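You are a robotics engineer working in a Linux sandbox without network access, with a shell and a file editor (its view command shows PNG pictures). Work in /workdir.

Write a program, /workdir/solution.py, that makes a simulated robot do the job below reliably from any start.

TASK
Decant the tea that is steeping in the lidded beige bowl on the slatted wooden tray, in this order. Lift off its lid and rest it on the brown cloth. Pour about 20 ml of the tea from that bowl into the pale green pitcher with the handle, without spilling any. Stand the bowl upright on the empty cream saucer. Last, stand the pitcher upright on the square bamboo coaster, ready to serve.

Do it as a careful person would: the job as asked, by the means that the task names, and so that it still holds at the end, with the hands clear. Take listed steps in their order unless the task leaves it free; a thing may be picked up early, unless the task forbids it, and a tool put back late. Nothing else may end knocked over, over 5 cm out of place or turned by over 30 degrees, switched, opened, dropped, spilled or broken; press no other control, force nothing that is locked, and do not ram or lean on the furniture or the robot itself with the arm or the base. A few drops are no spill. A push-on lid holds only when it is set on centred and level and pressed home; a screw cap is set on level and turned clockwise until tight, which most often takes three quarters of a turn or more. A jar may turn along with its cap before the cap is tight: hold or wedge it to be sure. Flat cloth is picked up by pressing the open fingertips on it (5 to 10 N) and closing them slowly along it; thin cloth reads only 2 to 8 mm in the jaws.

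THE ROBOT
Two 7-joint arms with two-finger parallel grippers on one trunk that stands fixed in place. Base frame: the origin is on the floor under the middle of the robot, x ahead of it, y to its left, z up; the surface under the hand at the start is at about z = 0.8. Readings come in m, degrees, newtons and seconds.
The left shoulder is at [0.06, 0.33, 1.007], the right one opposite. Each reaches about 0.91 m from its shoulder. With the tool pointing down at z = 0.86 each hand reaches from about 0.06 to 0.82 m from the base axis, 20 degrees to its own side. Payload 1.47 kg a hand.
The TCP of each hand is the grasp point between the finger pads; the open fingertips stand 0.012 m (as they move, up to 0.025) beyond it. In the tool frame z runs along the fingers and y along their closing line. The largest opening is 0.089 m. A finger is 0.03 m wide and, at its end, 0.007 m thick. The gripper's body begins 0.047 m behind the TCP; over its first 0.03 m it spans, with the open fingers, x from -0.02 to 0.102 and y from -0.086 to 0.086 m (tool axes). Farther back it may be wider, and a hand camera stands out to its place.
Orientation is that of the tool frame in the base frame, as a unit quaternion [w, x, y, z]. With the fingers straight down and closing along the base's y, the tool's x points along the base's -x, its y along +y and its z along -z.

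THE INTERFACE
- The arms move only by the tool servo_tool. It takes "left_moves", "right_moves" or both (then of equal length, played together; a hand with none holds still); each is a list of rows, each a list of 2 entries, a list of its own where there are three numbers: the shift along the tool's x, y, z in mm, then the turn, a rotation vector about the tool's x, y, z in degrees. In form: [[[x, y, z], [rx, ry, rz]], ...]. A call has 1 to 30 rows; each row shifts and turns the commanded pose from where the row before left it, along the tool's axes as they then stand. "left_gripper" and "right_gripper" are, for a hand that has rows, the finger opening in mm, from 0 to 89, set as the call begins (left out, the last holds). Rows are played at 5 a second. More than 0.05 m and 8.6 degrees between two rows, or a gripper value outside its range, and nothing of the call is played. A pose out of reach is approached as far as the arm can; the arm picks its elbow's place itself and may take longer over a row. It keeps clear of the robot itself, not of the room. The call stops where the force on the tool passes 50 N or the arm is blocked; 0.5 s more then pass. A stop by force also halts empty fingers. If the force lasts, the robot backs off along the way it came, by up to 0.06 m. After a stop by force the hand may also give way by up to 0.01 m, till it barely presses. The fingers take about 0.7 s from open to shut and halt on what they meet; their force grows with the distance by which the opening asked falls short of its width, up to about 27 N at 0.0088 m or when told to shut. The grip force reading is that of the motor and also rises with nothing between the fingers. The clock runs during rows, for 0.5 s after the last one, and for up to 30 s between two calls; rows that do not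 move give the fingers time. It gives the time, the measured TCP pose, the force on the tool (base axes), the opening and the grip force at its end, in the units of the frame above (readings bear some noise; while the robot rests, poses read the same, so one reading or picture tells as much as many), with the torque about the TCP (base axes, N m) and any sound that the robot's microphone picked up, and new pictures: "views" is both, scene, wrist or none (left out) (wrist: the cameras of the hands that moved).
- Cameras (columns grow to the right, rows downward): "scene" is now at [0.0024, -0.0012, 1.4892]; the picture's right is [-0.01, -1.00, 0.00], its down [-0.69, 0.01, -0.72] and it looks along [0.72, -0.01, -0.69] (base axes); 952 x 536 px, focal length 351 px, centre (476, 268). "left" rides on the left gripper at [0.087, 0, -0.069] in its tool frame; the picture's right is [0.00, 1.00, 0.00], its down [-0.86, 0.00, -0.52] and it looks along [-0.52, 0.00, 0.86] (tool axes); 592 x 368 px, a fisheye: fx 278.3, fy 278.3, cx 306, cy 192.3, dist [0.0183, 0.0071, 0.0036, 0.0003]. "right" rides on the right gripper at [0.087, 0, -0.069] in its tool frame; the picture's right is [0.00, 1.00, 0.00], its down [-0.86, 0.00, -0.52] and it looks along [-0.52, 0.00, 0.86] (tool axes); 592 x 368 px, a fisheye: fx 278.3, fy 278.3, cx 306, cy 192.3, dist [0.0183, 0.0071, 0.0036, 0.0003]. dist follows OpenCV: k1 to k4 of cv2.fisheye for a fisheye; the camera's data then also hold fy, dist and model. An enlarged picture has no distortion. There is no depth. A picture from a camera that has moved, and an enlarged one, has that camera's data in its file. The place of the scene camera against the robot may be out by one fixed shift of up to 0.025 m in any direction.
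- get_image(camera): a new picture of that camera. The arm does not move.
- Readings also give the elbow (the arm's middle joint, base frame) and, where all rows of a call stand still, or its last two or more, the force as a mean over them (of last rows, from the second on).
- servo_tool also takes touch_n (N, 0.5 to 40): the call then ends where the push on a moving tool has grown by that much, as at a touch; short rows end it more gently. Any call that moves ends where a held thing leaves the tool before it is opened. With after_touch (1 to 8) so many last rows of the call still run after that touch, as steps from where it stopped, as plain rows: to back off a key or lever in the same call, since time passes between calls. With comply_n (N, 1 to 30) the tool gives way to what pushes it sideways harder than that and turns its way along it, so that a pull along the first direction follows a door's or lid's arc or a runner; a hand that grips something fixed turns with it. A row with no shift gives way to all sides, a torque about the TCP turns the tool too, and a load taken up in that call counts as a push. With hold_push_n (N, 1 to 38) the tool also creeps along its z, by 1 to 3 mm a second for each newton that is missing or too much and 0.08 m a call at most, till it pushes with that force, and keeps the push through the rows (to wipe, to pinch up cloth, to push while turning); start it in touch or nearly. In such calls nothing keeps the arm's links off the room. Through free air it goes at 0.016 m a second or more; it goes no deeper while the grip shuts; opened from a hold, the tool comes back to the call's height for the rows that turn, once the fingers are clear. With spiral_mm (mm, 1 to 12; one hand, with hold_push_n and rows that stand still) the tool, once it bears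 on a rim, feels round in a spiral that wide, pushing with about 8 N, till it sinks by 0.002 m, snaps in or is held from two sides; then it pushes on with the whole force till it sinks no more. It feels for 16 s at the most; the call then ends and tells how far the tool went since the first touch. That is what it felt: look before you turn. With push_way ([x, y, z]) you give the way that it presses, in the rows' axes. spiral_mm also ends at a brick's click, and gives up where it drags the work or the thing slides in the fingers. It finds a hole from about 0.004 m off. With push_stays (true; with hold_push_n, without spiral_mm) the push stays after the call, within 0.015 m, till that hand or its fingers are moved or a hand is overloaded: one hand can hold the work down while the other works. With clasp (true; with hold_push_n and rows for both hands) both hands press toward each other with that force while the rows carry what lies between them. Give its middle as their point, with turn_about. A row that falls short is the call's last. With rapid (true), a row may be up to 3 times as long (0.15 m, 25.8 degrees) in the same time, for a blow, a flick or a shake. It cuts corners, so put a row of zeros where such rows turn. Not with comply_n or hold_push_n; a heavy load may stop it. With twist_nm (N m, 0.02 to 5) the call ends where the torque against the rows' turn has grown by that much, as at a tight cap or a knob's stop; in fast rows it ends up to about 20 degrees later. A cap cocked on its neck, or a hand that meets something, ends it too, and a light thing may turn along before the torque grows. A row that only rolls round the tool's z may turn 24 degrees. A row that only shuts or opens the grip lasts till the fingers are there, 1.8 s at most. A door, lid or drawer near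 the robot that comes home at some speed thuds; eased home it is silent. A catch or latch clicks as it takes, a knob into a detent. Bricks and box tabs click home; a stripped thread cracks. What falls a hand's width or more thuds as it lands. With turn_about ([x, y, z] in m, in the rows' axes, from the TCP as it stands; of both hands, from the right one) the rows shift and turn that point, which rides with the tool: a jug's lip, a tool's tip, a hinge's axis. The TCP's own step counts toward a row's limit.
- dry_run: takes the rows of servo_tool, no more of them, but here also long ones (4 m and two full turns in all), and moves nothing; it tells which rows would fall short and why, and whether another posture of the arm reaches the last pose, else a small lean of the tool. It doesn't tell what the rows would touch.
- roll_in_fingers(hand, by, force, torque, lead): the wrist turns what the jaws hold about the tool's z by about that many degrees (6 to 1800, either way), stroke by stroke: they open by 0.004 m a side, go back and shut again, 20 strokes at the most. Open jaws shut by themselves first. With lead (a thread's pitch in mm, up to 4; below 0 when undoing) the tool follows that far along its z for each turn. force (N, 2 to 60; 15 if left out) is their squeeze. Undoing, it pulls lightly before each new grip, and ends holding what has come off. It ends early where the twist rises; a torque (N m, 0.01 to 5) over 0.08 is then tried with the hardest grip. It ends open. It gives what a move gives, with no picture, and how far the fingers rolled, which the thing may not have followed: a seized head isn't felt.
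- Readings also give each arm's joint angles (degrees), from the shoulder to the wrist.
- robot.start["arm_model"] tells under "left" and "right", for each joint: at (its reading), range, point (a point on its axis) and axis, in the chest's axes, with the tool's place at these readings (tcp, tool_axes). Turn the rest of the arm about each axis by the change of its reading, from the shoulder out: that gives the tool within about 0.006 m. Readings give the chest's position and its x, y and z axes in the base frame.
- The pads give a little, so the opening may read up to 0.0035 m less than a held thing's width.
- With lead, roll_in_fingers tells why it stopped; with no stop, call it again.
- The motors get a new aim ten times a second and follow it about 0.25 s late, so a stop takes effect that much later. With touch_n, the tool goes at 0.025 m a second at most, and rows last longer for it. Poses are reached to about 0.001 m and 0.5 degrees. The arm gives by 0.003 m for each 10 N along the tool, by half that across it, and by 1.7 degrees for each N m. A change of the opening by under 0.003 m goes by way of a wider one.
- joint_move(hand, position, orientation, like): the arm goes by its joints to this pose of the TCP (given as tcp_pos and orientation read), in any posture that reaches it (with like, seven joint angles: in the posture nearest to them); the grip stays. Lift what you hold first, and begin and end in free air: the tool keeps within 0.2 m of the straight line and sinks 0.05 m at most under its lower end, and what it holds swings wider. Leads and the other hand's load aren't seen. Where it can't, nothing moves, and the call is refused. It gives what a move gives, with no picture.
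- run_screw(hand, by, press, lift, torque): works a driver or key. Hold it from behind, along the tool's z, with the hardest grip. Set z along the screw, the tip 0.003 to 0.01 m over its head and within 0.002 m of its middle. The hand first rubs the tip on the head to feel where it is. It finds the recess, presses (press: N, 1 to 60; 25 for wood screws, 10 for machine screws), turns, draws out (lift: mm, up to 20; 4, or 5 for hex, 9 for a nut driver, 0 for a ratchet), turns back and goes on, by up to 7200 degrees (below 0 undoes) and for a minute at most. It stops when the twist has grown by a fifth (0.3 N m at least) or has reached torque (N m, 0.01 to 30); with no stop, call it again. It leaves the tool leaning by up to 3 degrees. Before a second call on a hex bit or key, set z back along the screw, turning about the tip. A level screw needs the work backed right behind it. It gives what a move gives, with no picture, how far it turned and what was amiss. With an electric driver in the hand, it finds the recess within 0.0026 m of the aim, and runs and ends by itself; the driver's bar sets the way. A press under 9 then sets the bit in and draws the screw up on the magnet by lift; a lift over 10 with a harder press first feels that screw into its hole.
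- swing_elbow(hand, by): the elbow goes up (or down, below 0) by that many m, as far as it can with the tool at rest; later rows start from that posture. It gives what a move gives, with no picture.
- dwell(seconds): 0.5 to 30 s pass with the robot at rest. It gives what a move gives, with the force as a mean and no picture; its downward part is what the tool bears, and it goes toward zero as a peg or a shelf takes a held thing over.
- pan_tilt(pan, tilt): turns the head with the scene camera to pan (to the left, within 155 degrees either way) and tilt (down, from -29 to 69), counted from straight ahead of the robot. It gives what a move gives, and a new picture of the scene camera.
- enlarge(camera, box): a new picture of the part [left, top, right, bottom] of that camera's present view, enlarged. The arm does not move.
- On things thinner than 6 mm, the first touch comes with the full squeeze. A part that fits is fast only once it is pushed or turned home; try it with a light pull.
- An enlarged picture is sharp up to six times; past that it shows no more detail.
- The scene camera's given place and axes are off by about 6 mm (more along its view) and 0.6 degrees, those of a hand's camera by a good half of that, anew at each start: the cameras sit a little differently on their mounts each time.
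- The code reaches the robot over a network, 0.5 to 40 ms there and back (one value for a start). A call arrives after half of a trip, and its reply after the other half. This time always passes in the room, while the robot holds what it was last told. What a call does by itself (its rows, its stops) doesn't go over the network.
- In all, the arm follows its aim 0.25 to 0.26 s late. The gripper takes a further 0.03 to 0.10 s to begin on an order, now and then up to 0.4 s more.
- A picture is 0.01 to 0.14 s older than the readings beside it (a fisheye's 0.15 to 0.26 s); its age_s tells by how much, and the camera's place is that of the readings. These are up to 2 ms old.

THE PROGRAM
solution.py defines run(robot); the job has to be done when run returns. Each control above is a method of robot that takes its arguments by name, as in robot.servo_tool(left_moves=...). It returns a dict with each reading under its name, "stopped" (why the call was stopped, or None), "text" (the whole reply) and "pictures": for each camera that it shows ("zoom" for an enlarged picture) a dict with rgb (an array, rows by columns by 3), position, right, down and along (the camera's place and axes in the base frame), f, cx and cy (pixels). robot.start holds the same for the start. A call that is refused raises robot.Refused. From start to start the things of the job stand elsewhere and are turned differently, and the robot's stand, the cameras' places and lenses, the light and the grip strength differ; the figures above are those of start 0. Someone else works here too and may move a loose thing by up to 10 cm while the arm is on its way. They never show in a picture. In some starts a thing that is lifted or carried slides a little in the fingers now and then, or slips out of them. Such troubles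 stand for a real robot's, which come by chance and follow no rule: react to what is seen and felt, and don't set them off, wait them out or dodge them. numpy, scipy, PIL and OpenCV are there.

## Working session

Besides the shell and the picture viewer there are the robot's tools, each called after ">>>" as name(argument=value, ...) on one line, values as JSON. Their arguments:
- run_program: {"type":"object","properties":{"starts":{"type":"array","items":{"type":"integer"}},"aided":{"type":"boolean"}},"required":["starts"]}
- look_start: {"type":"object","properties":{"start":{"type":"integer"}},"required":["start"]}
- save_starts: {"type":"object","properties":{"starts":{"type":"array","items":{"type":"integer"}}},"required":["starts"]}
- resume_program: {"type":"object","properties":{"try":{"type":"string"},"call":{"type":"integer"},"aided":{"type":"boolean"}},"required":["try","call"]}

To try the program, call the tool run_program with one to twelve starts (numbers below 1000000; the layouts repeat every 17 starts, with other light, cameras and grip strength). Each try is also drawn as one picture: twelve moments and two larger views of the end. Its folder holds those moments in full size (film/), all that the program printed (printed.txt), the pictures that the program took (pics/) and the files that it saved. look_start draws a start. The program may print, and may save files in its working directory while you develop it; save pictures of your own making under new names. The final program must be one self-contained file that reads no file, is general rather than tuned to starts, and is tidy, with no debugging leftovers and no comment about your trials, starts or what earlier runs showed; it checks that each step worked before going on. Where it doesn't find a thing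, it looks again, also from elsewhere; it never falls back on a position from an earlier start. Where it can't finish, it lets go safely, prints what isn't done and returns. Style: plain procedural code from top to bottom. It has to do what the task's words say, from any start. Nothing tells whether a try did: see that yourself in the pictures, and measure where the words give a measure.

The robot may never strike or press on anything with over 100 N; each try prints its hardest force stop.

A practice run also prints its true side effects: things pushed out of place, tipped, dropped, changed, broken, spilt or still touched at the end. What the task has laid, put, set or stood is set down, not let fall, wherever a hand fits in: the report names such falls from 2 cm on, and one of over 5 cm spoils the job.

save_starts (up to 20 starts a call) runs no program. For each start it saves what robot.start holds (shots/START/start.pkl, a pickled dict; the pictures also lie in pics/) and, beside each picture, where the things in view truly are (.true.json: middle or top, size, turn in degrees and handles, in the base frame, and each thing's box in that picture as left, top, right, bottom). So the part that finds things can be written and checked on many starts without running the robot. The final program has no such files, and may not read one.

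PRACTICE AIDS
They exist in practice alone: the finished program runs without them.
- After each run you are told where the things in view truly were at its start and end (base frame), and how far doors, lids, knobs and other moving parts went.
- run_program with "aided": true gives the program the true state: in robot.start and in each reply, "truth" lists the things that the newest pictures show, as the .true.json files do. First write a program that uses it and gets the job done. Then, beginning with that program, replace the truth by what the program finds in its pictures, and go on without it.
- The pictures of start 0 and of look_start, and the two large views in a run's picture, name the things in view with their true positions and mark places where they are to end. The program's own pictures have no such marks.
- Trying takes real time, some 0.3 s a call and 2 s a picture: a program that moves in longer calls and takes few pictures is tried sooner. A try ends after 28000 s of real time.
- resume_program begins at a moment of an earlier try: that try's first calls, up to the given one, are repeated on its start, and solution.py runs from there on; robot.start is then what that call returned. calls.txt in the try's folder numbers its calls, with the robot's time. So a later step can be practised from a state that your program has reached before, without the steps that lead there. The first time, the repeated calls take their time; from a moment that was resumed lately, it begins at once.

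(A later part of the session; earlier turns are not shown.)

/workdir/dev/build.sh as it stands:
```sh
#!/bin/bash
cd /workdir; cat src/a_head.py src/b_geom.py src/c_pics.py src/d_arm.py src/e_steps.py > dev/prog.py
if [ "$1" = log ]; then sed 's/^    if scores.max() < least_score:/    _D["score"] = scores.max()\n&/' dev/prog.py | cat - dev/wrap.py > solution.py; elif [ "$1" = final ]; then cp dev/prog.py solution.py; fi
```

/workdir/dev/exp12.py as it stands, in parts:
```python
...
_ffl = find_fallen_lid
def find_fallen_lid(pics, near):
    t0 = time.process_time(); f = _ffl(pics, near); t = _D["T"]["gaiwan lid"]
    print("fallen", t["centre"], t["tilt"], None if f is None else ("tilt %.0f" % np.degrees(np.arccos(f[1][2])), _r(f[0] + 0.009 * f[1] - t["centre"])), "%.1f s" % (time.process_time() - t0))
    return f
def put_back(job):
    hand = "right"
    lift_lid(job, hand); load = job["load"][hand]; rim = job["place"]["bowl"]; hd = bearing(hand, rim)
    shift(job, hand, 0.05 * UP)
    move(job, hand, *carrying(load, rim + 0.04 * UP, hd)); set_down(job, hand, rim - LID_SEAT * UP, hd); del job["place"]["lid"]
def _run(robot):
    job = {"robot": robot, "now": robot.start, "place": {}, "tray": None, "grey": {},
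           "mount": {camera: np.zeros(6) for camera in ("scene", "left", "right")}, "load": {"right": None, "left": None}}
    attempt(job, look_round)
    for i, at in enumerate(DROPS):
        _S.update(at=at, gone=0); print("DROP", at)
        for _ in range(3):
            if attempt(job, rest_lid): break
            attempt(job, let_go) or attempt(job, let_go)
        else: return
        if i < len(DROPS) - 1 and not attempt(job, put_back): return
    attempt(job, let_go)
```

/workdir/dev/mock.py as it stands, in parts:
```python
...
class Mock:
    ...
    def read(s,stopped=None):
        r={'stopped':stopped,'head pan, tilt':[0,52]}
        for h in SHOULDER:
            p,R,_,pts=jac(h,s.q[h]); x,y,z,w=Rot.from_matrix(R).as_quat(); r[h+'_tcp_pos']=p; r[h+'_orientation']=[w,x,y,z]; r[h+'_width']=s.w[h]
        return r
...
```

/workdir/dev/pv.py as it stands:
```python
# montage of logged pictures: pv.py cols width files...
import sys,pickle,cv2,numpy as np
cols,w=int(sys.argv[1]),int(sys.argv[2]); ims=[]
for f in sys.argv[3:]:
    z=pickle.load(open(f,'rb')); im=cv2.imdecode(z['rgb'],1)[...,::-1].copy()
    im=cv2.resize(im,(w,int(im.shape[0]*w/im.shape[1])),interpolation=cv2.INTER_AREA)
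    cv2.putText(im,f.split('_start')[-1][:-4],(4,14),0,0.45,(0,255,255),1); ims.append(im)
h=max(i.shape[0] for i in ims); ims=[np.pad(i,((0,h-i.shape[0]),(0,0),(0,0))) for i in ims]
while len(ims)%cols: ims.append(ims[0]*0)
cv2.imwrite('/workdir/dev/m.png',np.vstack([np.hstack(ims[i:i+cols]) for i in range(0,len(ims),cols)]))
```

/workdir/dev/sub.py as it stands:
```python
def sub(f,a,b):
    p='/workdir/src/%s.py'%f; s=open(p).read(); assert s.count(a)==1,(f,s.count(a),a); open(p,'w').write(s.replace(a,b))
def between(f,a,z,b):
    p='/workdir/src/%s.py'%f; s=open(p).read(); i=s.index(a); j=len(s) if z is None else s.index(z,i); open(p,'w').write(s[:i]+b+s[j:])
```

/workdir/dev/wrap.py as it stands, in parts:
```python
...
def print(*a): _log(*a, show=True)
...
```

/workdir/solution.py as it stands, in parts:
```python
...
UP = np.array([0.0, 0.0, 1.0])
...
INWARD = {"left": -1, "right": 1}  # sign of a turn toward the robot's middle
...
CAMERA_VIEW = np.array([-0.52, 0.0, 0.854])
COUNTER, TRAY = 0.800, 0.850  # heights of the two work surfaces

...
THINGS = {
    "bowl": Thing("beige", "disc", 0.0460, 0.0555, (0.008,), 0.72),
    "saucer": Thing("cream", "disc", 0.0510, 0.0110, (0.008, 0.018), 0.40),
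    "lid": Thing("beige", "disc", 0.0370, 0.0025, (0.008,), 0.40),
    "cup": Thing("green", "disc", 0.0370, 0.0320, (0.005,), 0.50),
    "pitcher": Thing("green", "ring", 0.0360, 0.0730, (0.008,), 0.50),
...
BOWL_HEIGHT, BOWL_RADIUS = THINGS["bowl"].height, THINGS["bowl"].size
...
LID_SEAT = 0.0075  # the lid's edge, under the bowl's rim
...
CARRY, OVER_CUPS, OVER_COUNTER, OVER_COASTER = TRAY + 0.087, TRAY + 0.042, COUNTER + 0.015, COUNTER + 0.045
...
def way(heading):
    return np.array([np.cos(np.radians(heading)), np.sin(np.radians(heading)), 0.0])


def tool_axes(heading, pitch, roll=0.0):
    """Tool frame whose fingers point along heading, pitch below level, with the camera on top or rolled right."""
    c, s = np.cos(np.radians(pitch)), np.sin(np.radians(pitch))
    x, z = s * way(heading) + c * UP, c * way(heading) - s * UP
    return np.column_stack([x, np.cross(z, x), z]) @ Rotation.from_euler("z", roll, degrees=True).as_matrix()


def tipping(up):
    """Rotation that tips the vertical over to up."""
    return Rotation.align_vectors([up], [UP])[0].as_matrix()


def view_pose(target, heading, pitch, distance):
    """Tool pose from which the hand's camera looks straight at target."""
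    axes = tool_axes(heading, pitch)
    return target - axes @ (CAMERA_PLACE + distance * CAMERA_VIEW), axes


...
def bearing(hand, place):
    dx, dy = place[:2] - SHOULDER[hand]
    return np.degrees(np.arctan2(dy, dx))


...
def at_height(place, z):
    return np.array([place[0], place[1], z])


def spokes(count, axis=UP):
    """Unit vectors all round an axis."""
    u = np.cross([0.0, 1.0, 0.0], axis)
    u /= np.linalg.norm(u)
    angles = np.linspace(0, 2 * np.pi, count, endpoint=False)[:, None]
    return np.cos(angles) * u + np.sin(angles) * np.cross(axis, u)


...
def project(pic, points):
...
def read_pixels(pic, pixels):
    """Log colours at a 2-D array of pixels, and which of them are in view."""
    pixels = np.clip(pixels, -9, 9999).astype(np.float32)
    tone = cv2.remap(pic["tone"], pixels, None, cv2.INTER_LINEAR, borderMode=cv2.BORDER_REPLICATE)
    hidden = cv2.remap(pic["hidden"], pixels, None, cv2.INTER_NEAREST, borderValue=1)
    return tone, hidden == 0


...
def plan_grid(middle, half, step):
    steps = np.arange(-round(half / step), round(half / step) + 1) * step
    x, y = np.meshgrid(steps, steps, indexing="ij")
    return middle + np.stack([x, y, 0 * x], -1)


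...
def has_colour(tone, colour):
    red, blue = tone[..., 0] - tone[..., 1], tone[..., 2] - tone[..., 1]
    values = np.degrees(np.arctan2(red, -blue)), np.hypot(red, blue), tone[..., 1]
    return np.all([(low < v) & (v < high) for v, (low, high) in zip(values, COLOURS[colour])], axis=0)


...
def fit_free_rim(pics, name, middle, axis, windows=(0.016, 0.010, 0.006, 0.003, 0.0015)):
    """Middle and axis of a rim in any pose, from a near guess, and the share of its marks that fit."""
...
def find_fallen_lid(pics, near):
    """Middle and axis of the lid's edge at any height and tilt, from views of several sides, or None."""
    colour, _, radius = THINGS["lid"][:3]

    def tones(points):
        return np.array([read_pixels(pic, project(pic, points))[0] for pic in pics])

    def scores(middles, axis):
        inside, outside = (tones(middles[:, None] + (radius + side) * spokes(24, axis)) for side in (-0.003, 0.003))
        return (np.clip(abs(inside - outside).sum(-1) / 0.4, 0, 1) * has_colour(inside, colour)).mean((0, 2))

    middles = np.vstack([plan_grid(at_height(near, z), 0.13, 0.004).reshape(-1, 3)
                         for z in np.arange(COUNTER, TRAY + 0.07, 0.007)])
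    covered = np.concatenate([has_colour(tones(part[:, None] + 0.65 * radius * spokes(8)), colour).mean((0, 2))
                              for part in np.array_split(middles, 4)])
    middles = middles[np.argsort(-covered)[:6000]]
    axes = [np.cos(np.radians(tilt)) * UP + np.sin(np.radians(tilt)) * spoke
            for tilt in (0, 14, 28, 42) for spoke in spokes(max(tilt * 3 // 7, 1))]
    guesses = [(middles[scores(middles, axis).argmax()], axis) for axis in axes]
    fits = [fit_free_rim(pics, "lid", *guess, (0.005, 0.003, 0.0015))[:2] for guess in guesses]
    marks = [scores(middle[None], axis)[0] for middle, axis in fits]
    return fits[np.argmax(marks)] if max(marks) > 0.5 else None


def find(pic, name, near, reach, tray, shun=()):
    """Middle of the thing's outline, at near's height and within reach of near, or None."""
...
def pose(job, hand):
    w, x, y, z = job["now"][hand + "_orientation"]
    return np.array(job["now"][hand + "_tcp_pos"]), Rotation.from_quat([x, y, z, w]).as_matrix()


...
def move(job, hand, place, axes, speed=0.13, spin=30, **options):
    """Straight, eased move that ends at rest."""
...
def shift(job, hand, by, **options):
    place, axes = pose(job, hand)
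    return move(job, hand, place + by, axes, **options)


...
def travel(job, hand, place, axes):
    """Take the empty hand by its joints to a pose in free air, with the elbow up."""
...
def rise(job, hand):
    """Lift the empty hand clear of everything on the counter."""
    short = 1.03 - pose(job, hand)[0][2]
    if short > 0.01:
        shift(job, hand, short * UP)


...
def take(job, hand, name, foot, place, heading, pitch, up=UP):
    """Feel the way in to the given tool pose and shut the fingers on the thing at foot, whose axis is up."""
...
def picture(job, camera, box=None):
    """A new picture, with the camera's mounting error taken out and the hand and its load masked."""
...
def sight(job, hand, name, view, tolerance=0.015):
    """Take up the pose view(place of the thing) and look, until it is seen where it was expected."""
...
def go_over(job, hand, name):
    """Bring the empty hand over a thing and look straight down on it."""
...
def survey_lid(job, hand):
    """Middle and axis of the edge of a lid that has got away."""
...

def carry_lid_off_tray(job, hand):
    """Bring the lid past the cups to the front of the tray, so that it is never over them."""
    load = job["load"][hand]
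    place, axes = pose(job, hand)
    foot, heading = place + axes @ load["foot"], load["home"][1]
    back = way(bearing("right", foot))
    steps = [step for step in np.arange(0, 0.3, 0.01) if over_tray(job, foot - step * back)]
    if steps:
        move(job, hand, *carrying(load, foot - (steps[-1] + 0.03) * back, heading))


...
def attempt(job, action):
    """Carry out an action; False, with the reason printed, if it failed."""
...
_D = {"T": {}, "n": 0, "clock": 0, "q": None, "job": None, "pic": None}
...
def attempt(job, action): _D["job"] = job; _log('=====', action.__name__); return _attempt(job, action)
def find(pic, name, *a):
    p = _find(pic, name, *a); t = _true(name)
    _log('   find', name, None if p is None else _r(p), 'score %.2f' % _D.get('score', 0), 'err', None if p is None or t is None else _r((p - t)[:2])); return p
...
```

>>> run_program(starts=[0,11], aided=true)

```text
start 0: the program ran to its end; ended at 139 s after 58 calls; force stops 0; side effects: none; picture: runs/045_start0/film.png
truly, at the start (base frame, m): gaiwan lid middle [0.674, -0.177, 0.909], turned -90.0 degrees; tea cloth middle [0.563, 0.282, 0.803]; gaiwan bowl middle [0.674, -0.177, 0.878], turned -90.0 degrees; tea pitcher middle [0.37, -0.004, 0.837], turned 112.0 degrees; gaiwan saucer middle [0.756, -0.153, 0.857], turned -90.0 degrees; bamboo coaster middle [0.407, -0.232, 0.804], turned 33.0 degrees; tea cup middle [0.61, -0.005, 0.866], turned -90.0 degrees; third tassel lock tip middle [0.536, -0.176, 0.842], turned to 0.1 degrees (shut -80.0, open 80.0); second tassel lock tip middle [0.537, -0.169, 0.843], turned to 0.1 degrees (shut -80.0, open 80.0); fourth tassel lock tip middle [0.538, -0.184, 0.842], turned to 0.0 degrees (shut -80.0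, open 80.0); fifth tassel lock tip middle [0.538, -0.191, 0.84], turned to 0.0 degrees (shut -80.0, open 80.0); first tassel lock tip middle [0.535, -0.161, 0.841], turned to 1.1 degrees (shut -80.0, open 80.0); fourth tassel lock middle [0.568, -0.187, 0.858], turned to -0.1 degrees (shut -80.0, open 80.0); third tassel lock middle [0.568, -0.182, 0.858], turned to -0.1 degrees (shut -80.0, open 80.0); fifth tassel lock middle [0.568, -0.191, 0.857], turned to -0.1 degrees (shut -80.0, open 80.0); second tassel lock middle [0.569, -0.178, 0.858], turned to -0.1 degrees (shut -80.0, open 80.0)
truly, at the end (base frame, m): gaiwan lid middle [0.678, -0.178, 0.909], turned -82.0 degrees; tea cloth middle [0.563, 0.282, 0.803]; gaiwan bowl middle [0.677, -0.178, 0.878], turned -90.0 degrees; tea pitcher middle [0.37, -0.004, 0.837], turned 112.0 degrees; gaiwan saucer middle [0.756, -0.153, 0.857], turned -90.0 degrees; bamboo coaster middle [0.407, -0.232, 0.804], turned 33.0 degrees; fifth tassel lock middle [0.568, -0.191, 0.857], turned to -0.8 degrees (shut -80.0, open 80.0); fourth tassel lock middle [0.568, -0.187, 0.858], turned to -0.8 degrees (shut -80.0, open 80.0); third tassel lock middle [0.568, -0.182, 0.858], turned to -0.8 degrees (shut -80.0, open 80.0); tea scale tare button middle [0.502, 0.515, 0.819], slid to -0.0 (shut 0.0, open 0.002); second tassel lock middle [0.569, -0.178, 0.858], turned to -0.8 degrees (shut -80.0, open 80.0); tassel middle [0.595, -0.189, 0.858], turned to 0.5 degrees (shut -70.0, open 70.0); first tassel lock middle [0.569, -0.173, 0.857], turned to -0.7 degrees (shut -80.0, open 80.0); fifth tassel lock tip middle [0.538, -0.191, 0.841], turned to -0.0 degrees (shut -80.0, open 80.0); fourth tassel lock tip middle [0.538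, -0.184, 0.842], turned to -0.1 degrees (shut -80.0, open 80.0); tea spoon middle [0.56, 0.43, 0.807], turned -4.0 degrees
truly, parts that move: third tassel lock tip turns from -80 (shut) to 80 (open) degrees: 0.1 at the start, 0.1 to 0.2 on the way, 0.2 at the end; second tassel lock tip turns from -80 (shut) to 80 (open) degrees: 0.1 at the start, 0.1 to 0.3 on the way, 0.3 at the end; fourth tassel lock tip turns from -80 (shut) to 80 (open) degrees: 0 at the start, -0.1 to 0 on the way, -0.1 at the end; fifth tassel lock tip turns from -80 (shut) to 80 (open) degrees: 0 at the start, 0 to 0 on the way, -0 at the end; first tassel lock tip turns from -80 (shut) to 80 (open) degrees: 1.1 at the start, 1.1 to 1.1 on the way, 1.1 at the end; fourth tassel lock turns from -80 (shut) to 80 (open) degrees: -0.1 at the start, -0.8 to -0.1 on the way, -0.8 at the end; third tassel lock turns from -80 (shut) to 80 (open) degrees: -0.1 at the start, -0.8 to -0.1 on the way, -0.8 at the end; fifth tassel lock turns from -80 (shut) to 80 (open) degrees: -0.1 at the start, -0.8 to -0.1 on the way, -0.8 at the end
25 DROP 0.06
38 SLID lid [-17.0, 0.0, 25.0] [25.0, 0.0, 89.0] 64
39 rest_lid: the lid is not in the fingers
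57 fallen [0.68, -0.175, 0.908] 64 ('tilt 15', [-18.6, -2.4, 15.4]) 15.6 s
81 MOVED lid [0.68, -0.175, 0.908] [0.688, -0.17, 0.912] 53
81 MOVED bowl [0.674, -0.177, 0.878] [0.681, -0.173, 0.881] 14
81 rest_lid: the fingers have no good hold of the lid
82 MOVED lid [0.688, -0.17, 0.912] [0.678, -0.176, 0.909] 52
82 MOVED bowl [0.681, -0.173, 0.881] [0.675, -0.177, 0.878] 0
102 fallen [0.678, -0.176, 0.909] 52 ('tilt 20', [-17.4, -1.2, 18.2]) 20.6 s
130 rest_lid: the fingers have no good hold of the lid

start 11: the program ran to its end; ended at 141 s after 60 calls; force stops 0; side effects: none; picture: runs/045_start11/film.png
truly, at the start (base frame, m): gaiwan lid middle [0.674, -0.177, 0.909], turned -90.0 degrees; tea cloth middle [0.563, 0.282, 0.803]; gaiwan bowl middle [0.674, -0.177, 0.878], turned -90.0 degrees; tea pitcher middle [0.444, -0.098, 0.837], turned 175.0 degrees; gaiwan saucer middle [0.756, -0.153, 0.857], turned -90.0 degrees; bamboo coaster middle [0.326, -0.238, 0.804], turned 73.0 degrees; third tassel lock tip middle [0.536, -0.176, 0.842], turned to 0.1 degrees (shut -80.0, open 80.0); second tassel lock tip middle [0.537, -0.169, 0.843], turned to 0.1 degrees (shut -80.0, open 80.0); first tassel lock tip middle [0.535, -0.161, 0.841], turned to 1.1 degrees (shut -80.0, open 80.0); fourth tassel lock tip middle [0.538, -0.184, 0.842], turned to 0.0 degrees (shut -80.0, open 80.0); fifth tassel lock tip middle [0.538, -0.191, 0.84], turned to 0.0 degrees (shut -80.0, open 80.0); third tassel lock middle [0.568, -0.182, 0.858], turned to -0.1 degrees (shut -80.0, open 80.0); fourth tassel lock middle [0.568, -0.187, 0.858], turned to -0.1 degrees (shut -80.0, open 80.0); fifth tassel lock middle [0.568, -0.191, 0.857], turned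 to -0.1 degrees (shut -80.0, open 80.0); first tassel lock middle [0.569, -0.173, 0.857], turned to -0.1 degrees (shut -80.0, open 80.0); tassel middle [0.595, -0.189, 0.858], turned to 0.0 degrees (shut -70.0, open 70.0)
truly, at the end (base frame, m): gaiwan lid middle [0.674, -0.178, 0.909], turned -85.0 degrees; tea cloth middle [0.563, 0.282, 0.803]; gaiwan bowl middle [0.675, -0.176, 0.878], turned -88.0 degrees; tea pitcher middle [0.444, -0.098, 0.837], turned 175.0 degrees; gaiwan saucer middle [0.756, -0.153, 0.857], turned -90.0 degrees; bamboo coaster middle [0.326, -0.238, 0.804], turned 73.0 degrees; fifth tassel lock middle [0.568, -0.191, 0.857], turned to -0.6 degrees (shut -80.0, open 80.0); fourth tassel lock middle [0.568, -0.187, 0.858], turned to -0.6 degrees (shut -80.0, open 80.0); third tassel lock middle [0.568, -0.182, 0.858], turned to -0.6 degrees (shut -80.0, open 80.0); tea scale tare button middle [0.502, 0.515, 0.819], slid to -0.0 (shut 0.0, open 0.002); second tassel lock middle [0.569, -0.178, 0.858], turned to -0.6 degrees (shut -80.0, open 80.0); tassel middle [0.595, -0.189, 0.858], turned to 0.3 degrees (shut -70.0, open 70.0); first tassel lock middle [0.569, -0.173, 0.857], turned to -0.5 degrees (shut -80.0, open 80.0); fifth tassel lock tip middle [0.538, -0.191, 0.841], turned to -0.0 degrees (shut -80.0, open 80.0); fourth tassel lock tip middle [0.538, -0.184, 0.842], turned to -0.0 degrees (shut -80.0, open 80.0); tea spoon middle [0.56, 0.43, 0.807], turned -4.0 degrees
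truly, parts that move: third tassel lock tip turns from -80 (shut) to 80 (open) degrees: 0.1 at the start, 0.1 to 0.2 on the way, 0.2 at the end; second tassel lock tip turns from -80 (shut) to 80 (open) degrees: 0.1 at the start, 0.1 to 0.2 on the way, 0.2 at the end; first tassel lock tip turns from -80 (shut) to 80 (open) degrees: 1.1 at the start, 1.1 to 1.1 on the way, 1.1 at the end; fourth tassel lock tip turns from -80 (shut) to 80 (open) degrees: 0 at the start, 0 to 0 on the way, -0 at the end; fifth tassel lock tip turns from -80 (shut) to 80 (open) degrees: 0 at the start, 0 to 0 on the way, -0 at the end; third tassel lock turns from -80 (shut) to 80 (open) degrees: -0.1 at the start, -0.6 to -0.1 on the way, -0.6 at the end; fourth tassel lock turns from -80 (shut) to 80 (open) degrees: -0.1 at the start, -0.6 to -0.1 on the way, -0.6 at the end; fifth tassel lock turns from -80 (shut) to 80 (open) degrees: -0.1 at the start, -0.6 to -0.1 on the way, -0.6 at the end
27 DROP 0.06
40 SLID lid [-16.0, 0.0, 25.0] [23.0, -5.0, 85.0] 57
41 rest_lid: the lid is not in the fingers
59 fallen [0.678, -0.174, 0.909] 57 ('tilt 17', [-17.9, -4.4, 16.6]) 13.9 s
82 MOVED lid [0.678, -0.174, 0.909] [0.682, -0.165, 0.912] 44
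82 MOVED bowl [0.675, -0.177, 0.878] [0.678, -0.17, 0.881] 13
82 rest_lid: the fingers have no good hold of the lid
83 MOVED lid [0.682, -0.165, 0.912] [0.674, -0.178, 0.909] 20
83 MOVED bowl [0.678, -0.17, 0.881] [0.675, -0.176, 0.878] 0
103 fallen [0.674, -0.178, 0.909] 20 ('tilt 9', [-2.8, -0.7, 17.1]) 20.9 s
132 rest_lid: the fingers have no good hold of the lid
```

```bash
cd /workdir; ls runs/045_start0/*.pkl | xargs -n1 basename | tr '\n' ' '; python dev/pv.py 3 592 runs/045_start0/{10,11,12}_rest_lid.pkl runs/045_start11/{10,11,12,13,14,15}_rest_lid.pkl
```

```text
01_look_round.pkl 02_look_round.pkl 03_look_round.pkl 04_look_round.pkl 05_look_round.pkl 06_look_round.pkl 07_look_round.pkl 08_rest_lid.pkl 09_rest_lid.pkl 10_rest_lid.pkl 11_rest_lid.pkl 12_rest_lid.pkl 13_rest_lid.pkl 14_rest_lid.pkl 
```

View /workdir/dev/m.png

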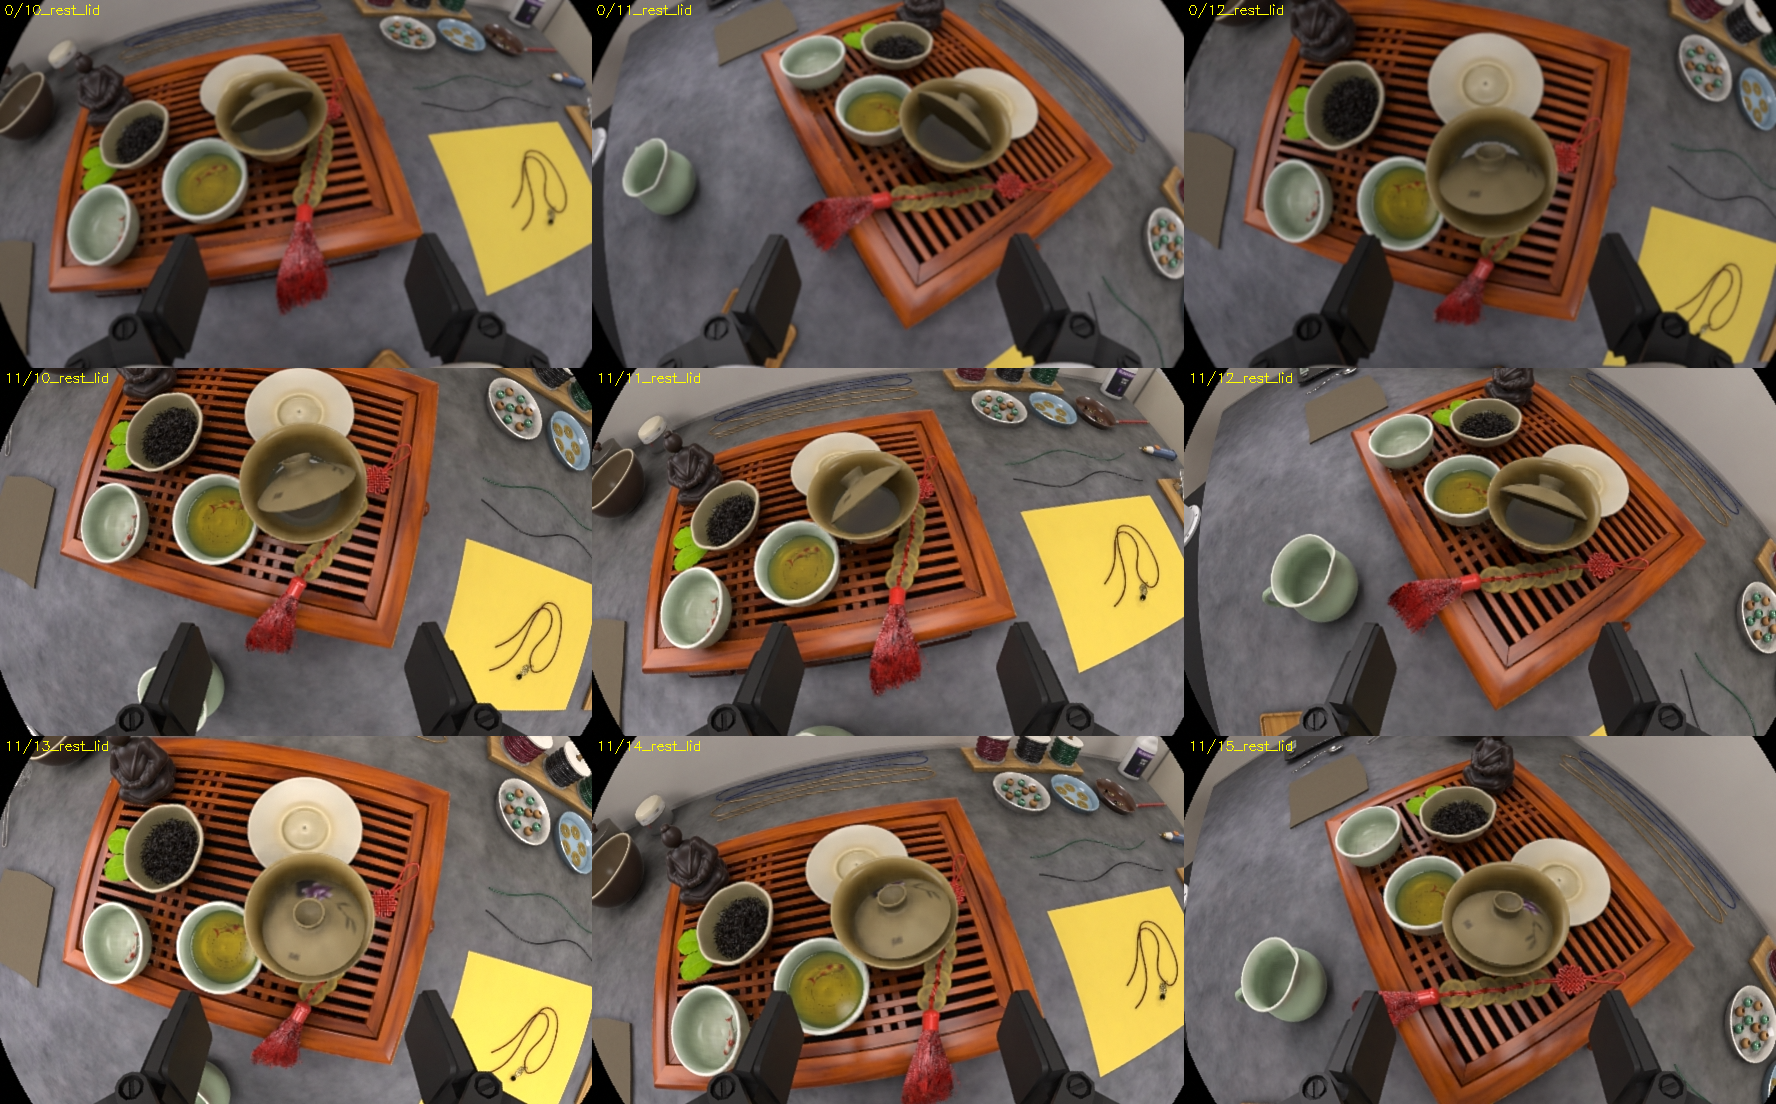

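```bash
cd /workdir; cat > /tmp/e.py <<'E'
exec(open('/workdir/dev/sub.py').read())
between('c_pics','def find_fallen_lid','def find(','''def find_fallen_lid(pics, near, bowl):
    """Middle and axis of the lid's edge outside the bowl, at any height and tilt, from several views, or None."""
    colour, _, radius = THINGS["lid"][:3]

    def tones(points):
        return np.array([read_pixels(pic, project(pic, points))[0] for pic in pics])

    def scores(middles, axis):
        inside, outside = (tones(middles[:, None] + (radius + side) * spokes(24, axis)) for side in (-0.003, 0.003))
        return (np.clip(abs(inside - outside).sum(-1) / 0.4, 0, 1) * has_colour(inside, colour)).mean((0, 2))

    middles = np.vstack([plan_grid(at_height(near, z), 0.13, 0.004).reshape(-1, 3)
                         for z in np.arange(COUNTER, TRAY + 0.07, 0.007)])
    middles = middles[np.linalg.norm((middles - bowl)[:, :2], axis=1) > BOWL_RADIUS]
    covered = np.concatenate([has_colour(tones(part[:, None] + 0.65 * radius * spokes(8)), colour).mean((0, 2))
                              for part in np.array_split(middles, 4)])
    middles = middles[np.argsort(-covered)[:2500]]
    axes = [np.cos(np.radians(tilt)) * UP + np.sin(np.radians(tilt)) * spoke
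            for tilt in (0, 14, 28, 42) for spoke in spokes(max(tilt * 3 // 7, 1))]
    table = np.array([scores(middles, axis) for axis in axes])
    fits = [fit_free_rim(pics, "lid", middles[table[row].argmax()], axes[row], (0.005, 0.003, 0.0015))[:2]
            for row in np.argsort(-table.max(1))[:4]]
    marks = [scores(middle[None], axis)[0] for middle, axis in fits]
    return fits[np.argmax(marks)] if max(marks) > 0.6 else None


''')
between('e_steps','def survey_lid','    heading = bearing(hand, foot)\n    pitch','''def survey_lid(job, hand):
    """Middle and axis of the edge of a lid that has got away; None if it is nowhere outside the bowl."""
    target = at_height(job["place"]["lid"], TRAY + 0.03)
    rise(job, hand)
    travel(job, hand, *view_pose(target, bearing(hand, target), 58, 0.22))
    pics = [picture(job, hand)]
    for turn in -25, 45:
        move(job, hand, *view_pose(target, bearing(hand, target) + INWARD[hand] * turn, 35, 0.22))
        pics.append(picture(job, hand))
    return find_fallen_lid(pics, target, job["place"]["bowl"])


def lift_lid(job, hand):
    """Take the lid by its knob, off the bowl or from wherever it has come to lie, and lift it a little."""
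    fallen = survey_lid(job, hand) if "lid" in job["place"] else None
    if fallen:
        job["place"]["lid"], up = fallen
        foot = job["place"]["lid"] - THINGS["lid"].height * up
    else:
        if pose(job, hand)[0][2] > 1.15:
            go_over(job, hand, "bowl")
        sight(job, hand, "bowl", lambda rim: (rim + 0.09 * UP, tool_axes(bearing(hand, rim), 50)))
        foot, up = job["place"]["bowl"] - LID_SEAT * UP, UP
''')
E
python /tmp/e.py
sed -i 's/^DROPS = .*/DROPS = [0.085, 0.11, 0.135, 0.16, 0.19, 0.30, 0.55]/; s/def find_fallen_lid(pics, near):/def find_fallen_lid(pics, near, b):/; s/_ffl(pics, near)/_ffl(pics, near, b)/' dev/exp12.py
dev/build.sh log; sed -i 's/^    return fits\[np.argmax(marks)\]/    _D["mark"] = max(marks)\n&/' solution.py; sed -i 's/"%.1f s" % (time/"%.2f" % _D["mark"], "%.1f s" % (time/' dev/exp12.py; cat dev/exp12.py >> solution.py; python -m py_compile solution.py
```

```text
(no output)
```

>>> run_program(starts=[0,11], aided=true)

```text
start 0: the program ran to its end; ended at 101 s after 54 calls; force stops 0; side effects: none; picture: runs/046_start0/film.png
truly, at the start (base frame, m): gaiwan lid middle [0.674, -0.177, 0.909], turned -90.0 degrees; tea cloth middle [0.563, 0.282, 0.803]; gaiwan bowl middle [0.674, -0.177, 0.878], turned -90.0 degrees; tea pitcher middle [0.37, -0.004, 0.837], turned 112.0 degrees; gaiwan saucer middle [0.756, -0.153, 0.857], turned -90.0 degrees; bamboo coaster middle [0.407, -0.232, 0.804], turned 33.0 degrees; tea cup middle [0.61, -0.005, 0.866], turned -90.0 degrees; third tassel lock tip middle [0.536, -0.176, 0.842], turned to 0.1 degrees (shut -80.0, open 80.0); second tassel lock tip middle [0.537, -0.169, 0.843], turned to 0.1 degrees (shut -80.0, open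 80.0); fourth tassel lock tip middle [0.538, -0.184, 0.842], turned to 0.0 degrees (shut -80.0, open 80.0); fifth tassel lock tip middle [0.538, -0.191, 0.84], turned to 0.0 degrees (shut -80.0, open 80.0); first tassel lock tip middle [0.535, -0.161, 0.841], turned to 1.1 degrees (shut -80.0, open 80.0); fourth tassel lock middle [0.568, -0.187, 0.858], turned to -0.1 degrees (shut -80.0, open 80.0); third tassel lock middle [0.568, -0.182, 0.858], turned to -0.1 degrees (shut -80.0, open 80.0); fifth tassel lock middle [0.568, -0.191, 0.857], turned to -0.1 degrees (shut -80.0, open 80.0); second tassel lock middle [0.569, -0.178, 0.858], turned to -0.1 degrees (shut -80.0, open 80.0)
truly, at the end (base frame, m): gaiwan lid middle [0.682, -0.179, 0.908], turned -71.0 degrees; tea cloth middle [0.563, 0.282, 0.803]; gaiwan bowl middle [0.678, -0.181, 0.878], turned -83.0 degrees; tea pitcher middle [0.37, -0.004, 0.837], turned 112.0 degrees; gaiwan saucer middle [0.756, -0.153, 0.857], turned -90.0 degrees; bamboo coaster middle [0.407, -0.232, 0.804], turned 33.0 degrees; fifth tassel lock middle [0.568, -0.191, 0.857], turned to -0.3 degrees (shut -80.0, open 80.0); fourth tassel lock middle [0.568, -0.187, 0.858], turned to -0.3 degrees (shut -80.0, open 80.0); third tassel lock middle [0.568, -0.182, 0.858], turned to -0.3 degrees (shut -80.0, open 80.0); tea scale tare button middle [0.502, 0.515, 0.819], slid to -0.0 (shut 0.0, open 0.002); second tassel lock middle [0.569, -0.178, 0.858], turned to -0.3 degrees (shut -80.0, open 80.0); tassel middle [0.595, -0.189, 0.858], turned to 0.1 degrees (shut -70.0, open 70.0); first tassel lock middle [0.569, -0.173, 0.857], turned to -0.3 degrees (shut -80.0, open 80.0); fifth tassel lock tip middle [0.538, -0.191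, 0.841], turned to -0.0 degrees (shut -80.0, open 80.0); fourth tassel lock tip middle [0.538, -0.184, 0.842], turned to -0.0 degrees (shut -80.0, open 80.0); tea spoon middle [0.56, 0.43, 0.807], turned -4.0 degrees
truly, parts that move: third tassel lock tip turns from -80 (shut) to 80 (open) degrees: 0.1 at the start, 0.1 to 0.2 on the way, 0.2 at the end; second tassel lock tip turns from -80 (shut) to 80 (open) degrees: 0.1 at the start, 0.1 to 0.1 on the way, 0.1 at the end; fourth tassel lock tip turns from -80 (shut) to 80 (open) degrees: 0 at the start, 0 to 0 on the way, -0 at the end; fifth tassel lock tip turns from -80 (shut) to 80 (open) degrees: 0 at the start, 0 to 0 on the way, -0 at the end; first tassel lock tip turns from -80 (shut) to 80 (open) degrees: 1.1 at the start, 1.1 to 1.1 on the way, 1.1 at the end; fourth tassel lock turns from -80 (shut) to 80 (open) degrees: -0.1 at the start, -0.3 to -0.1 on the way, -0.3 at the end; third tassel lock turns from -80 (shut) to 80 (open) degrees: -0.1 at the start, -0.3 to -0.1 on the way, -0.3 at the end; fifth tassel lock turns from -80 (shut) to 80 (open) degrees: -0.1 at the start, -0.3 to -0.1 on the way, -0.3 at the end
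23 DROP 0.085
37 SLID lid [-16.0, 0.0, 26.0] [21.0, 1.0, 73.0] 0
38 rest_lid: the lid is not in the fingers
53 fallen [0.65, -0.182, 0.918] 0 ('tilt 11', [62.8, 25.3, -37.3]) 0.67 4.7 s
64 MOVED lid [0.65, -0.182, 0.918] [0.682, -0.179, 0.908] 62
64 MOVED bowl [0.675, -0.177, 0.878] [0.678, -0.181, 0.878] 0
64 rest_lid: the fingers met something on their way to the lid
84 fallen [0.682, -0.179, 0.908] 62 ('tilt 44', [43.1, 0.9, -57.1]) 0.65 3.4 s
90 rest_lid: the right hand fell short of its aim

start 11: the program ran to its end; ended at 111 s after 56 calls; force stops 0; side effects: gaiwan tipped; spilled 3 ml, and the words allow no drop; cup was pushed out of place; picture: runs/046_start11/film.png
truly, at the start (base frame, m): gaiwan lid middle [0.674, -0.177, 0.909], turned -90.0 degrees; tea cloth middle [0.563, 0.282, 0.803]; gaiwan bowl middle [0.674, -0.177, 0.878], turned -90.0 degrees; tea pitcher middle [0.444, -0.098, 0.837], turned 175.0 degrees; gaiwan saucer middle [0.756, -0.153, 0.857], turned -90.0 degrees; bamboo coaster middle [0.326, -0.238, 0.804], turned 73.0 degrees; third tassel lock tip middle [0.536, -0.176, 0.842], turned to 0.1 degrees (shut -80.0, open 80.0); second tassel lock tip middle [0.537, -0.169, 0.843], turned to 0.1 degrees (shut -80.0, open 80.0); first tassel lock tip middle [0.535, -0.161, 0.841], turned to 1.1 degrees (shut -80.0, open 80.0); fourth tassel lock tip middle [0.538, -0.184, 0.842], turned to 0.0 degrees (shut -80.0, open 80.0); fifth tassel lock tip middle [0.538, -0.191, 0.84], turned to 0.0 degrees (shut -80.0, open 80.0); third tassel lock middle [0.568, -0.182, 0.858], turned to -0.1 degrees (shut -80.0, open 80.0); fourth tassel lock middle [0.568, -0.187, 0.858], turned to -0.1 degrees (shut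 -80.0, open 80.0); fifth tassel lock middle [0.568, -0.191, 0.857], turned to -0.1 degrees (shut -80.0, open 80.0); first tassel lock middle [0.569, -0.173, 0.857], turned to -0.1 degrees (shut -80.0, open 80.0); tassel middle [0.595, -0.189, 0.858], turned to 0.0 degrees (shut -70.0, open 70.0)
truly, at the end (base frame, m): gaiwan lid middle [0.595, -0.145, 0.864], turned -109.0 degrees; tea cloth middle [0.563, 0.282, 0.803]; gaiwan bowl middle [0.678, -0.168, 0.88], turned -135.0 degrees; tea pitcher middle [0.444, -0.098, 0.837], turned 175.0 degrees; gaiwan saucer middle [0.759, -0.151, 0.857], turned -89.0 degrees; bamboo coaster middle [0.326, -0.238, 0.804], turned 73.0 degrees; fifth tassel lock middle [0.569, -0.196, 0.857], turned to -0.7 degrees (shut -80.0, open 80.0); fourth tassel lock middle [0.57, -0.192, 0.858], turned to -0.8 degrees (shut -80.0, open 80.0); third tassel lock middle [0.569, -0.187, 0.858], turned to -0.7 degrees (shut -80.0, open 80.0); second tassel lock middle [0.57, -0.182, 0.858], turned to -0.7 degrees (shut -80.0, open 80.0); tea scale tare button middle [0.502, 0.515, 0.819], slid to -0.0 (shut 0.0, open 0.002); tassel middle [0.596, -0.193, 0.858], turned to 0.5 degrees (shut -70.0, open 70.0); fifth tassel lock tip middle [0.539, -0.197, 0.841], turned to -0.9 degrees (shut -80.0, open 80.0); first tassel lock middle [0.57, -0.178, 0.857], turned to -0.6 degrees (shut -80.0, open 80.0); fourth tassel lock tip middle [0.539, -0.19, 0.842], turned to -1.1 degrees (shut -80.0, open 80.0); third tassel lock tip middle [0.537, -0.183, 0.842], turned to 0.9 degrees (shut -80.0, open 80.0)
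truly, parts that move: third tassel lock tip turns from -80 (shut) to 80 (open) degrees: 0.1 at the start, 0.1 to 0.9 on the way, 0.9 at the end; second tassel lock tip turns from -80 (shut) to 80 (open) degrees: 0.1 at the start, 0.1 to 0.9 on the way, 0.8 at the end; first tassel lock tip turns from -80 (shut) to 80 (open) degrees: 1.1 at the start, 1.1 to 3.4 on the way, 3.4 at the end; fourth tassel lock tip turns from -80 (shut) to 80 (open) degrees: 0 at the start, -1.1 to 0 on the way, -1.1 at the end; fifth tassel lock tip turns from -80 (shut) to 80 (open) degrees: 0 at the start, -0.9 to 0 on the way, -0.9 at the end; third tassel lock turns from -80 (shut) to 80 (open) degrees: -0.1 at the start, -0.9 to -0.1 on the way, -0.7 at the end; fourth tassel lock turns from -80 (shut) to 80 (open) degrees: -0.1 at the start, -0.8 to -0.1 on the way, -0.8 at the end; fifth tassel lock turns from -80 (shut) to 80 (open) degrees: -0.1 at the start, -0.9 to -0.1 on the way, -0.7 at the end
26 DROP 0.085
40 SLID lid [-17.0, 0.0, 25.0] [40.0, 1.0, 102.0] 68
41 rest_lid: the lid is not in the fingers
56 fallen [0.681, -0.175, 0.908] 68 ('tilt 44', [22.3, 34.0, -7.5]) 0.75 5.0 s
64 rest_lid: the right hand fell short of its aim
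83 fallen [0.681, -0.175, 0.908] 68 ('tilt 37', [29.4, 7.7, -88.4]) 0.66 3.6 s
90 MOVED lid [0.681, -0.175, 0.908] [0.66, -0.168, 0.908] 55
90 MOVED bowl [0.674, -0.177, 0.878] [0.675, -0.168, 0.882] 34
90 rest_lid: the right hand fell short of its aim
98 MOVED lid [0.66, -0.168, 0.908] [0.655, -0.166, 0.905] 50
101 MOVED lid [0.655, -0.166, 0.905] [0.612, -0.162, 0.88] 31
101 MOVED bowl [0.673, -0.166, 0.881] [0.67, -0.175, 0.881] 66
101 let_go: the right hand fell short of its aim
105 MOVED lid [0.612, -0.162, 0.88] [0.595, -0.145, 0.864] 5
105 MOVED bowl [0.67, -0.175, 0.881] [0.678, -0.168, 0.88] 55
```

```bash
cd /workdir; grep -h "SLID lid" runs/0[234]*/printed.txt | sort | uniq -c | head -20; echo; for d in runs/0[234]*; do [ -f $d/log.txt ] && grep -h "held lid" $d/log.txt | awk '{print $(NF-1)}' | sort -n | tail -1; done | sort -n | uniq -c; python - <<'E'
import glob,re
for d in sorted(glob.glob('/workdir/runs/0[234]*')):
    try: P=open(d+'/printed.txt').read()
    except: continue
    s=[l for l in P.splitlines() if 'SLID' in l or 'left the tool' in l]
    if s and not d.split('/')[-1].startswith(('045','046')): print(d.split('/')[-1], ' | '.join(re.sub(r'\[.*\]','',l)[:32].replace('stopped in row','') for l in s[:7]))
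E
```

```text
      1 37 SLID lid [-16.0, 0.0, 26.0] [21.0, 1.0, 73.0] 0
      1 38 SLID lid [-17.0, 0.0, 25.0] [25.0, 0.0, 89.0] 64
      1 40 SLID lid [-15.0, 0.0, 27.0] [-54.0, 75.0, 65.0] 0
      1 40 SLID lid [-16.0, 0.0, 25.0] [23.0, -5.0, 85.0] 57
      1 40 SLID lid [-17.0, 0.0, 25.0] [40.0, 1.0, 102.0] 68
      1 41 SLID lid [-21.0, 0.0, 25.0] [-65.0, 57.0, 71.0] 32
      1 42 SLID lid [-16.0, 0.0, 26.0] [-19.0, 0.0, 24.0] 4
      1 42 SLID lid [-16.0, 0.0, 27.0] [-19.0, 1.0, 25.0] 5
      1 44 SLID lid [-16.0, 0.0, 26.0] [-19.0, -1.0, 25.0] 6
      1 64 SLID lid [-20.0, 1.0, 26.0] [-63.0, 69.0, 53.0] 55
      1 67 SLID lid [-14.0, 0.0, 26.0] [-17.0, 0.0, 25.0] 8

     13 0
     24 1
      7 2
      5 3
      3 4
      1 5
      1 6
      3 7
      2 8
      1 11
      1 14
      1 32
      1 55
      1 57
      1 64
      1 68
020_start37 94 SLID bowl  50 | 111 SLID bowl  30
020_start39 108 SLID bowl  2 | 150 SLID pitcher  1
020_start41 83 SLID bowl  3 | 112 SLID bowl  2 | 114 SLID bowl  32
020_start43 111 SLID bowl  1 | 116 SLID bowl  2
020_start44 90 SLID bowl  43 | 149 SLID pitcher  1
021_start43 117 SLID bowl  2 | 165 SLID pitcher  0 | 228 SLID pitcher  0 | 244 SLID pitcher  1
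021_start46 112 SLID bowl  4 | 120 SLID bowl  4
021_start49 117 SLID bowl  33
022_start43 107 SLID bowl  34 | 110 SLID bowl  2
022_start46 157 STOP stand_pitcher/shift sto
022_start54 86 SLID bowl  1 | 114 SLID bowl  3 | 123 STOP stand_bowl/set_down sto | 123 SLID bowl  42
022_start55 41 STOP rest_lid/sight stopped i | 41 SLID lid  32
022_start56 64 STOP rest_lid/sight stopped i | 64 SLID lid  55
026_start54 42 SLID lid  5 | 98 SLID bowl  50 | 143 SLID bowl  2 | 182 SLID pitcher  0
026_start55 126 SLID bowl  2 | 163 SLID pitcher  0
026_start60 104 SLID bowl  49
026_start61 110 SLID bowl  1 | 158 STOP stand_pitcher/sight sto | 158 SLID pitcher  82
026_start62 44 SLID lid  6 | 93 SLID bowl  33 | 100 STOP pour_tea/tip_bowl stopp | 100 SLID bowl  73
026_start63 103 SLID bowl  93 | 104 STOP pour_tea/tip_bowl stopp | 104 SLID bowl  75
030_start55 127 (4 13 t1 w74.4 f13) stopped  | RuntimeError:  7 (
032_start61 113 SLID bowl  41 | 113 SLID bowl  48 | 116 SLID bowl  8
032_start62 98 SLID bowl  51 | 172 SLID bowl  30 | 175 SLID bowl  2 | 180 STOP let_go  1 | 180 SLID bowl  55 | 182 SLID bowl  57
032_start63 67 SLID lid  8 | 134 SLID bowl  33
035_start55 42 SLID lid  4 | 116 SLID bowl  2
035_start56 114 SLID bowl  2 | 160 SLID pitcher  3
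035_start62 38 STOP rest_lid/lift_lid/shift  | 146 SLID bowl  32
035_start67 86 SLID bowl  2 | 92 STOP let_go  10 | 92 SLID bowl  4 | 141 SLID bowl  2 | 243 STOP stand_bowl stopped in r | 243 SLID bowl  22 | 244 SLID bowl  25
035_start68 78 SLID bowl  3 | 80 SLID bowl  4 | 158 SLID bowl  54 | 159 STOP pour_tea/tip_bowl/check | 159 SLID bowl  76
035_start69 85 SLID bowl  3 | 120 SLID bowl  2
035_start70 88 SLID bowl  27
038_start67 162 SLID pitcher  1 | 165 SLID pitcher  5
038_start68 129 SLID bowl  4 | 371 SLID bowl  6
039_start56 38 STOP rest_lid/lift_lid/shift 
044_start62 40 STOP rest_lid/sight stopped i | 40 SLID lid  0
044_start63 174 SLID pitcher  5
```

```bash
cd /workdir; cat > /tmp/e.py <<'E'
exec(open('/workdir/dev/sub.py').read())
between('e_steps','    heading = bearing(hand, foot)\n    pitch','def carry_lid_off_tray','''    heading = bearing(hand, foot)
    lean = np.degrees(np.arcsin(up @ way(heading)))
    pitch = np.interp(lean, (-20, 0, 30, 60), (70, 50, 50, 25))  # against the lid; the hand points well down
    axes = tipping(up) @ tool_axes(heading, pitch)
    place = foot + 0.014 * up - axes @ FINGER_CORNER
    move(job, hand, place + 0.04 * UP, axes, **{hand + "_gripper": 42})
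    take(job, hand, "lid", foot, place, heading, pitch, up)
    shift(job, hand, max(OVER_CUPS - foot[2], 0.022 + 0.04 * np.linalg.norm(up[:2])) * UP, speed=0.05)


''')
sub('a_head','COUNTER, TRAY =','FINGER_CORNER = np.array([-0.014, 0.0, 0.023])  # lower corner of the nearly shut fingertips\nCOUNTER, TRAY =')
E
python /tmp/e.py
python - <<'E'
import re
s=open('/workdir/dev/exp12.py').read()
i=s.index('_ffl = '); j=s.index('def put_back')
s=s[:i]+'''def find_fallen_lid(pics, near, b):
    t = _D["T"]["gaiwan lid"]; d = np.subtract(t["handles"][0], t["centre"]); d[2] = 0; a = np.radians(t["tilt"])
    up = np.cos(a) * UP + (np.sin(a) * d / np.linalg.norm(d) if d.any() else 0); up /= np.linalg.norm(up)
    print("fallen", t["centre"], t["tilt"], up.round(2))
    pickle.dump((pics, near, b, t, _D["job"]["place"]), open("survey_%02d.pk" % _D["n"], "wb"))
    return t["centre"] - 0.009 * up, up
'''+s[j:]
s=s.replace('    attempt(job, look_round)\n','''    attempt(job, look_round)
    k = int(abs(job["place"]["pitcher"][1]) * 1e5) % 10
    DROPS = [0.28 + 0.03 * k, 0.15 + 0.005 * k, 0.055 + 0.002 * k, 0.12 + 0.003 * k, 0.075 + 0.002 * k, 0.10 + 0.002 * k]
''')
open('/workdir/dev/exp12.py','w').write(s)
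import numpy as np
c,s_=np.cos(np.radians(50)),np.sin(np.radians(50))
print('place rel foot', -(-0.014*s_+0.023*c), 0.014-(-0.014*c-0.023*s_))
E
dev/build.sh log; cat dev/exp12.py >> solution.py; python -m py_compile solution.py
```

```text
place rel foot -0.004059492819124714 0.04061804872734805
```

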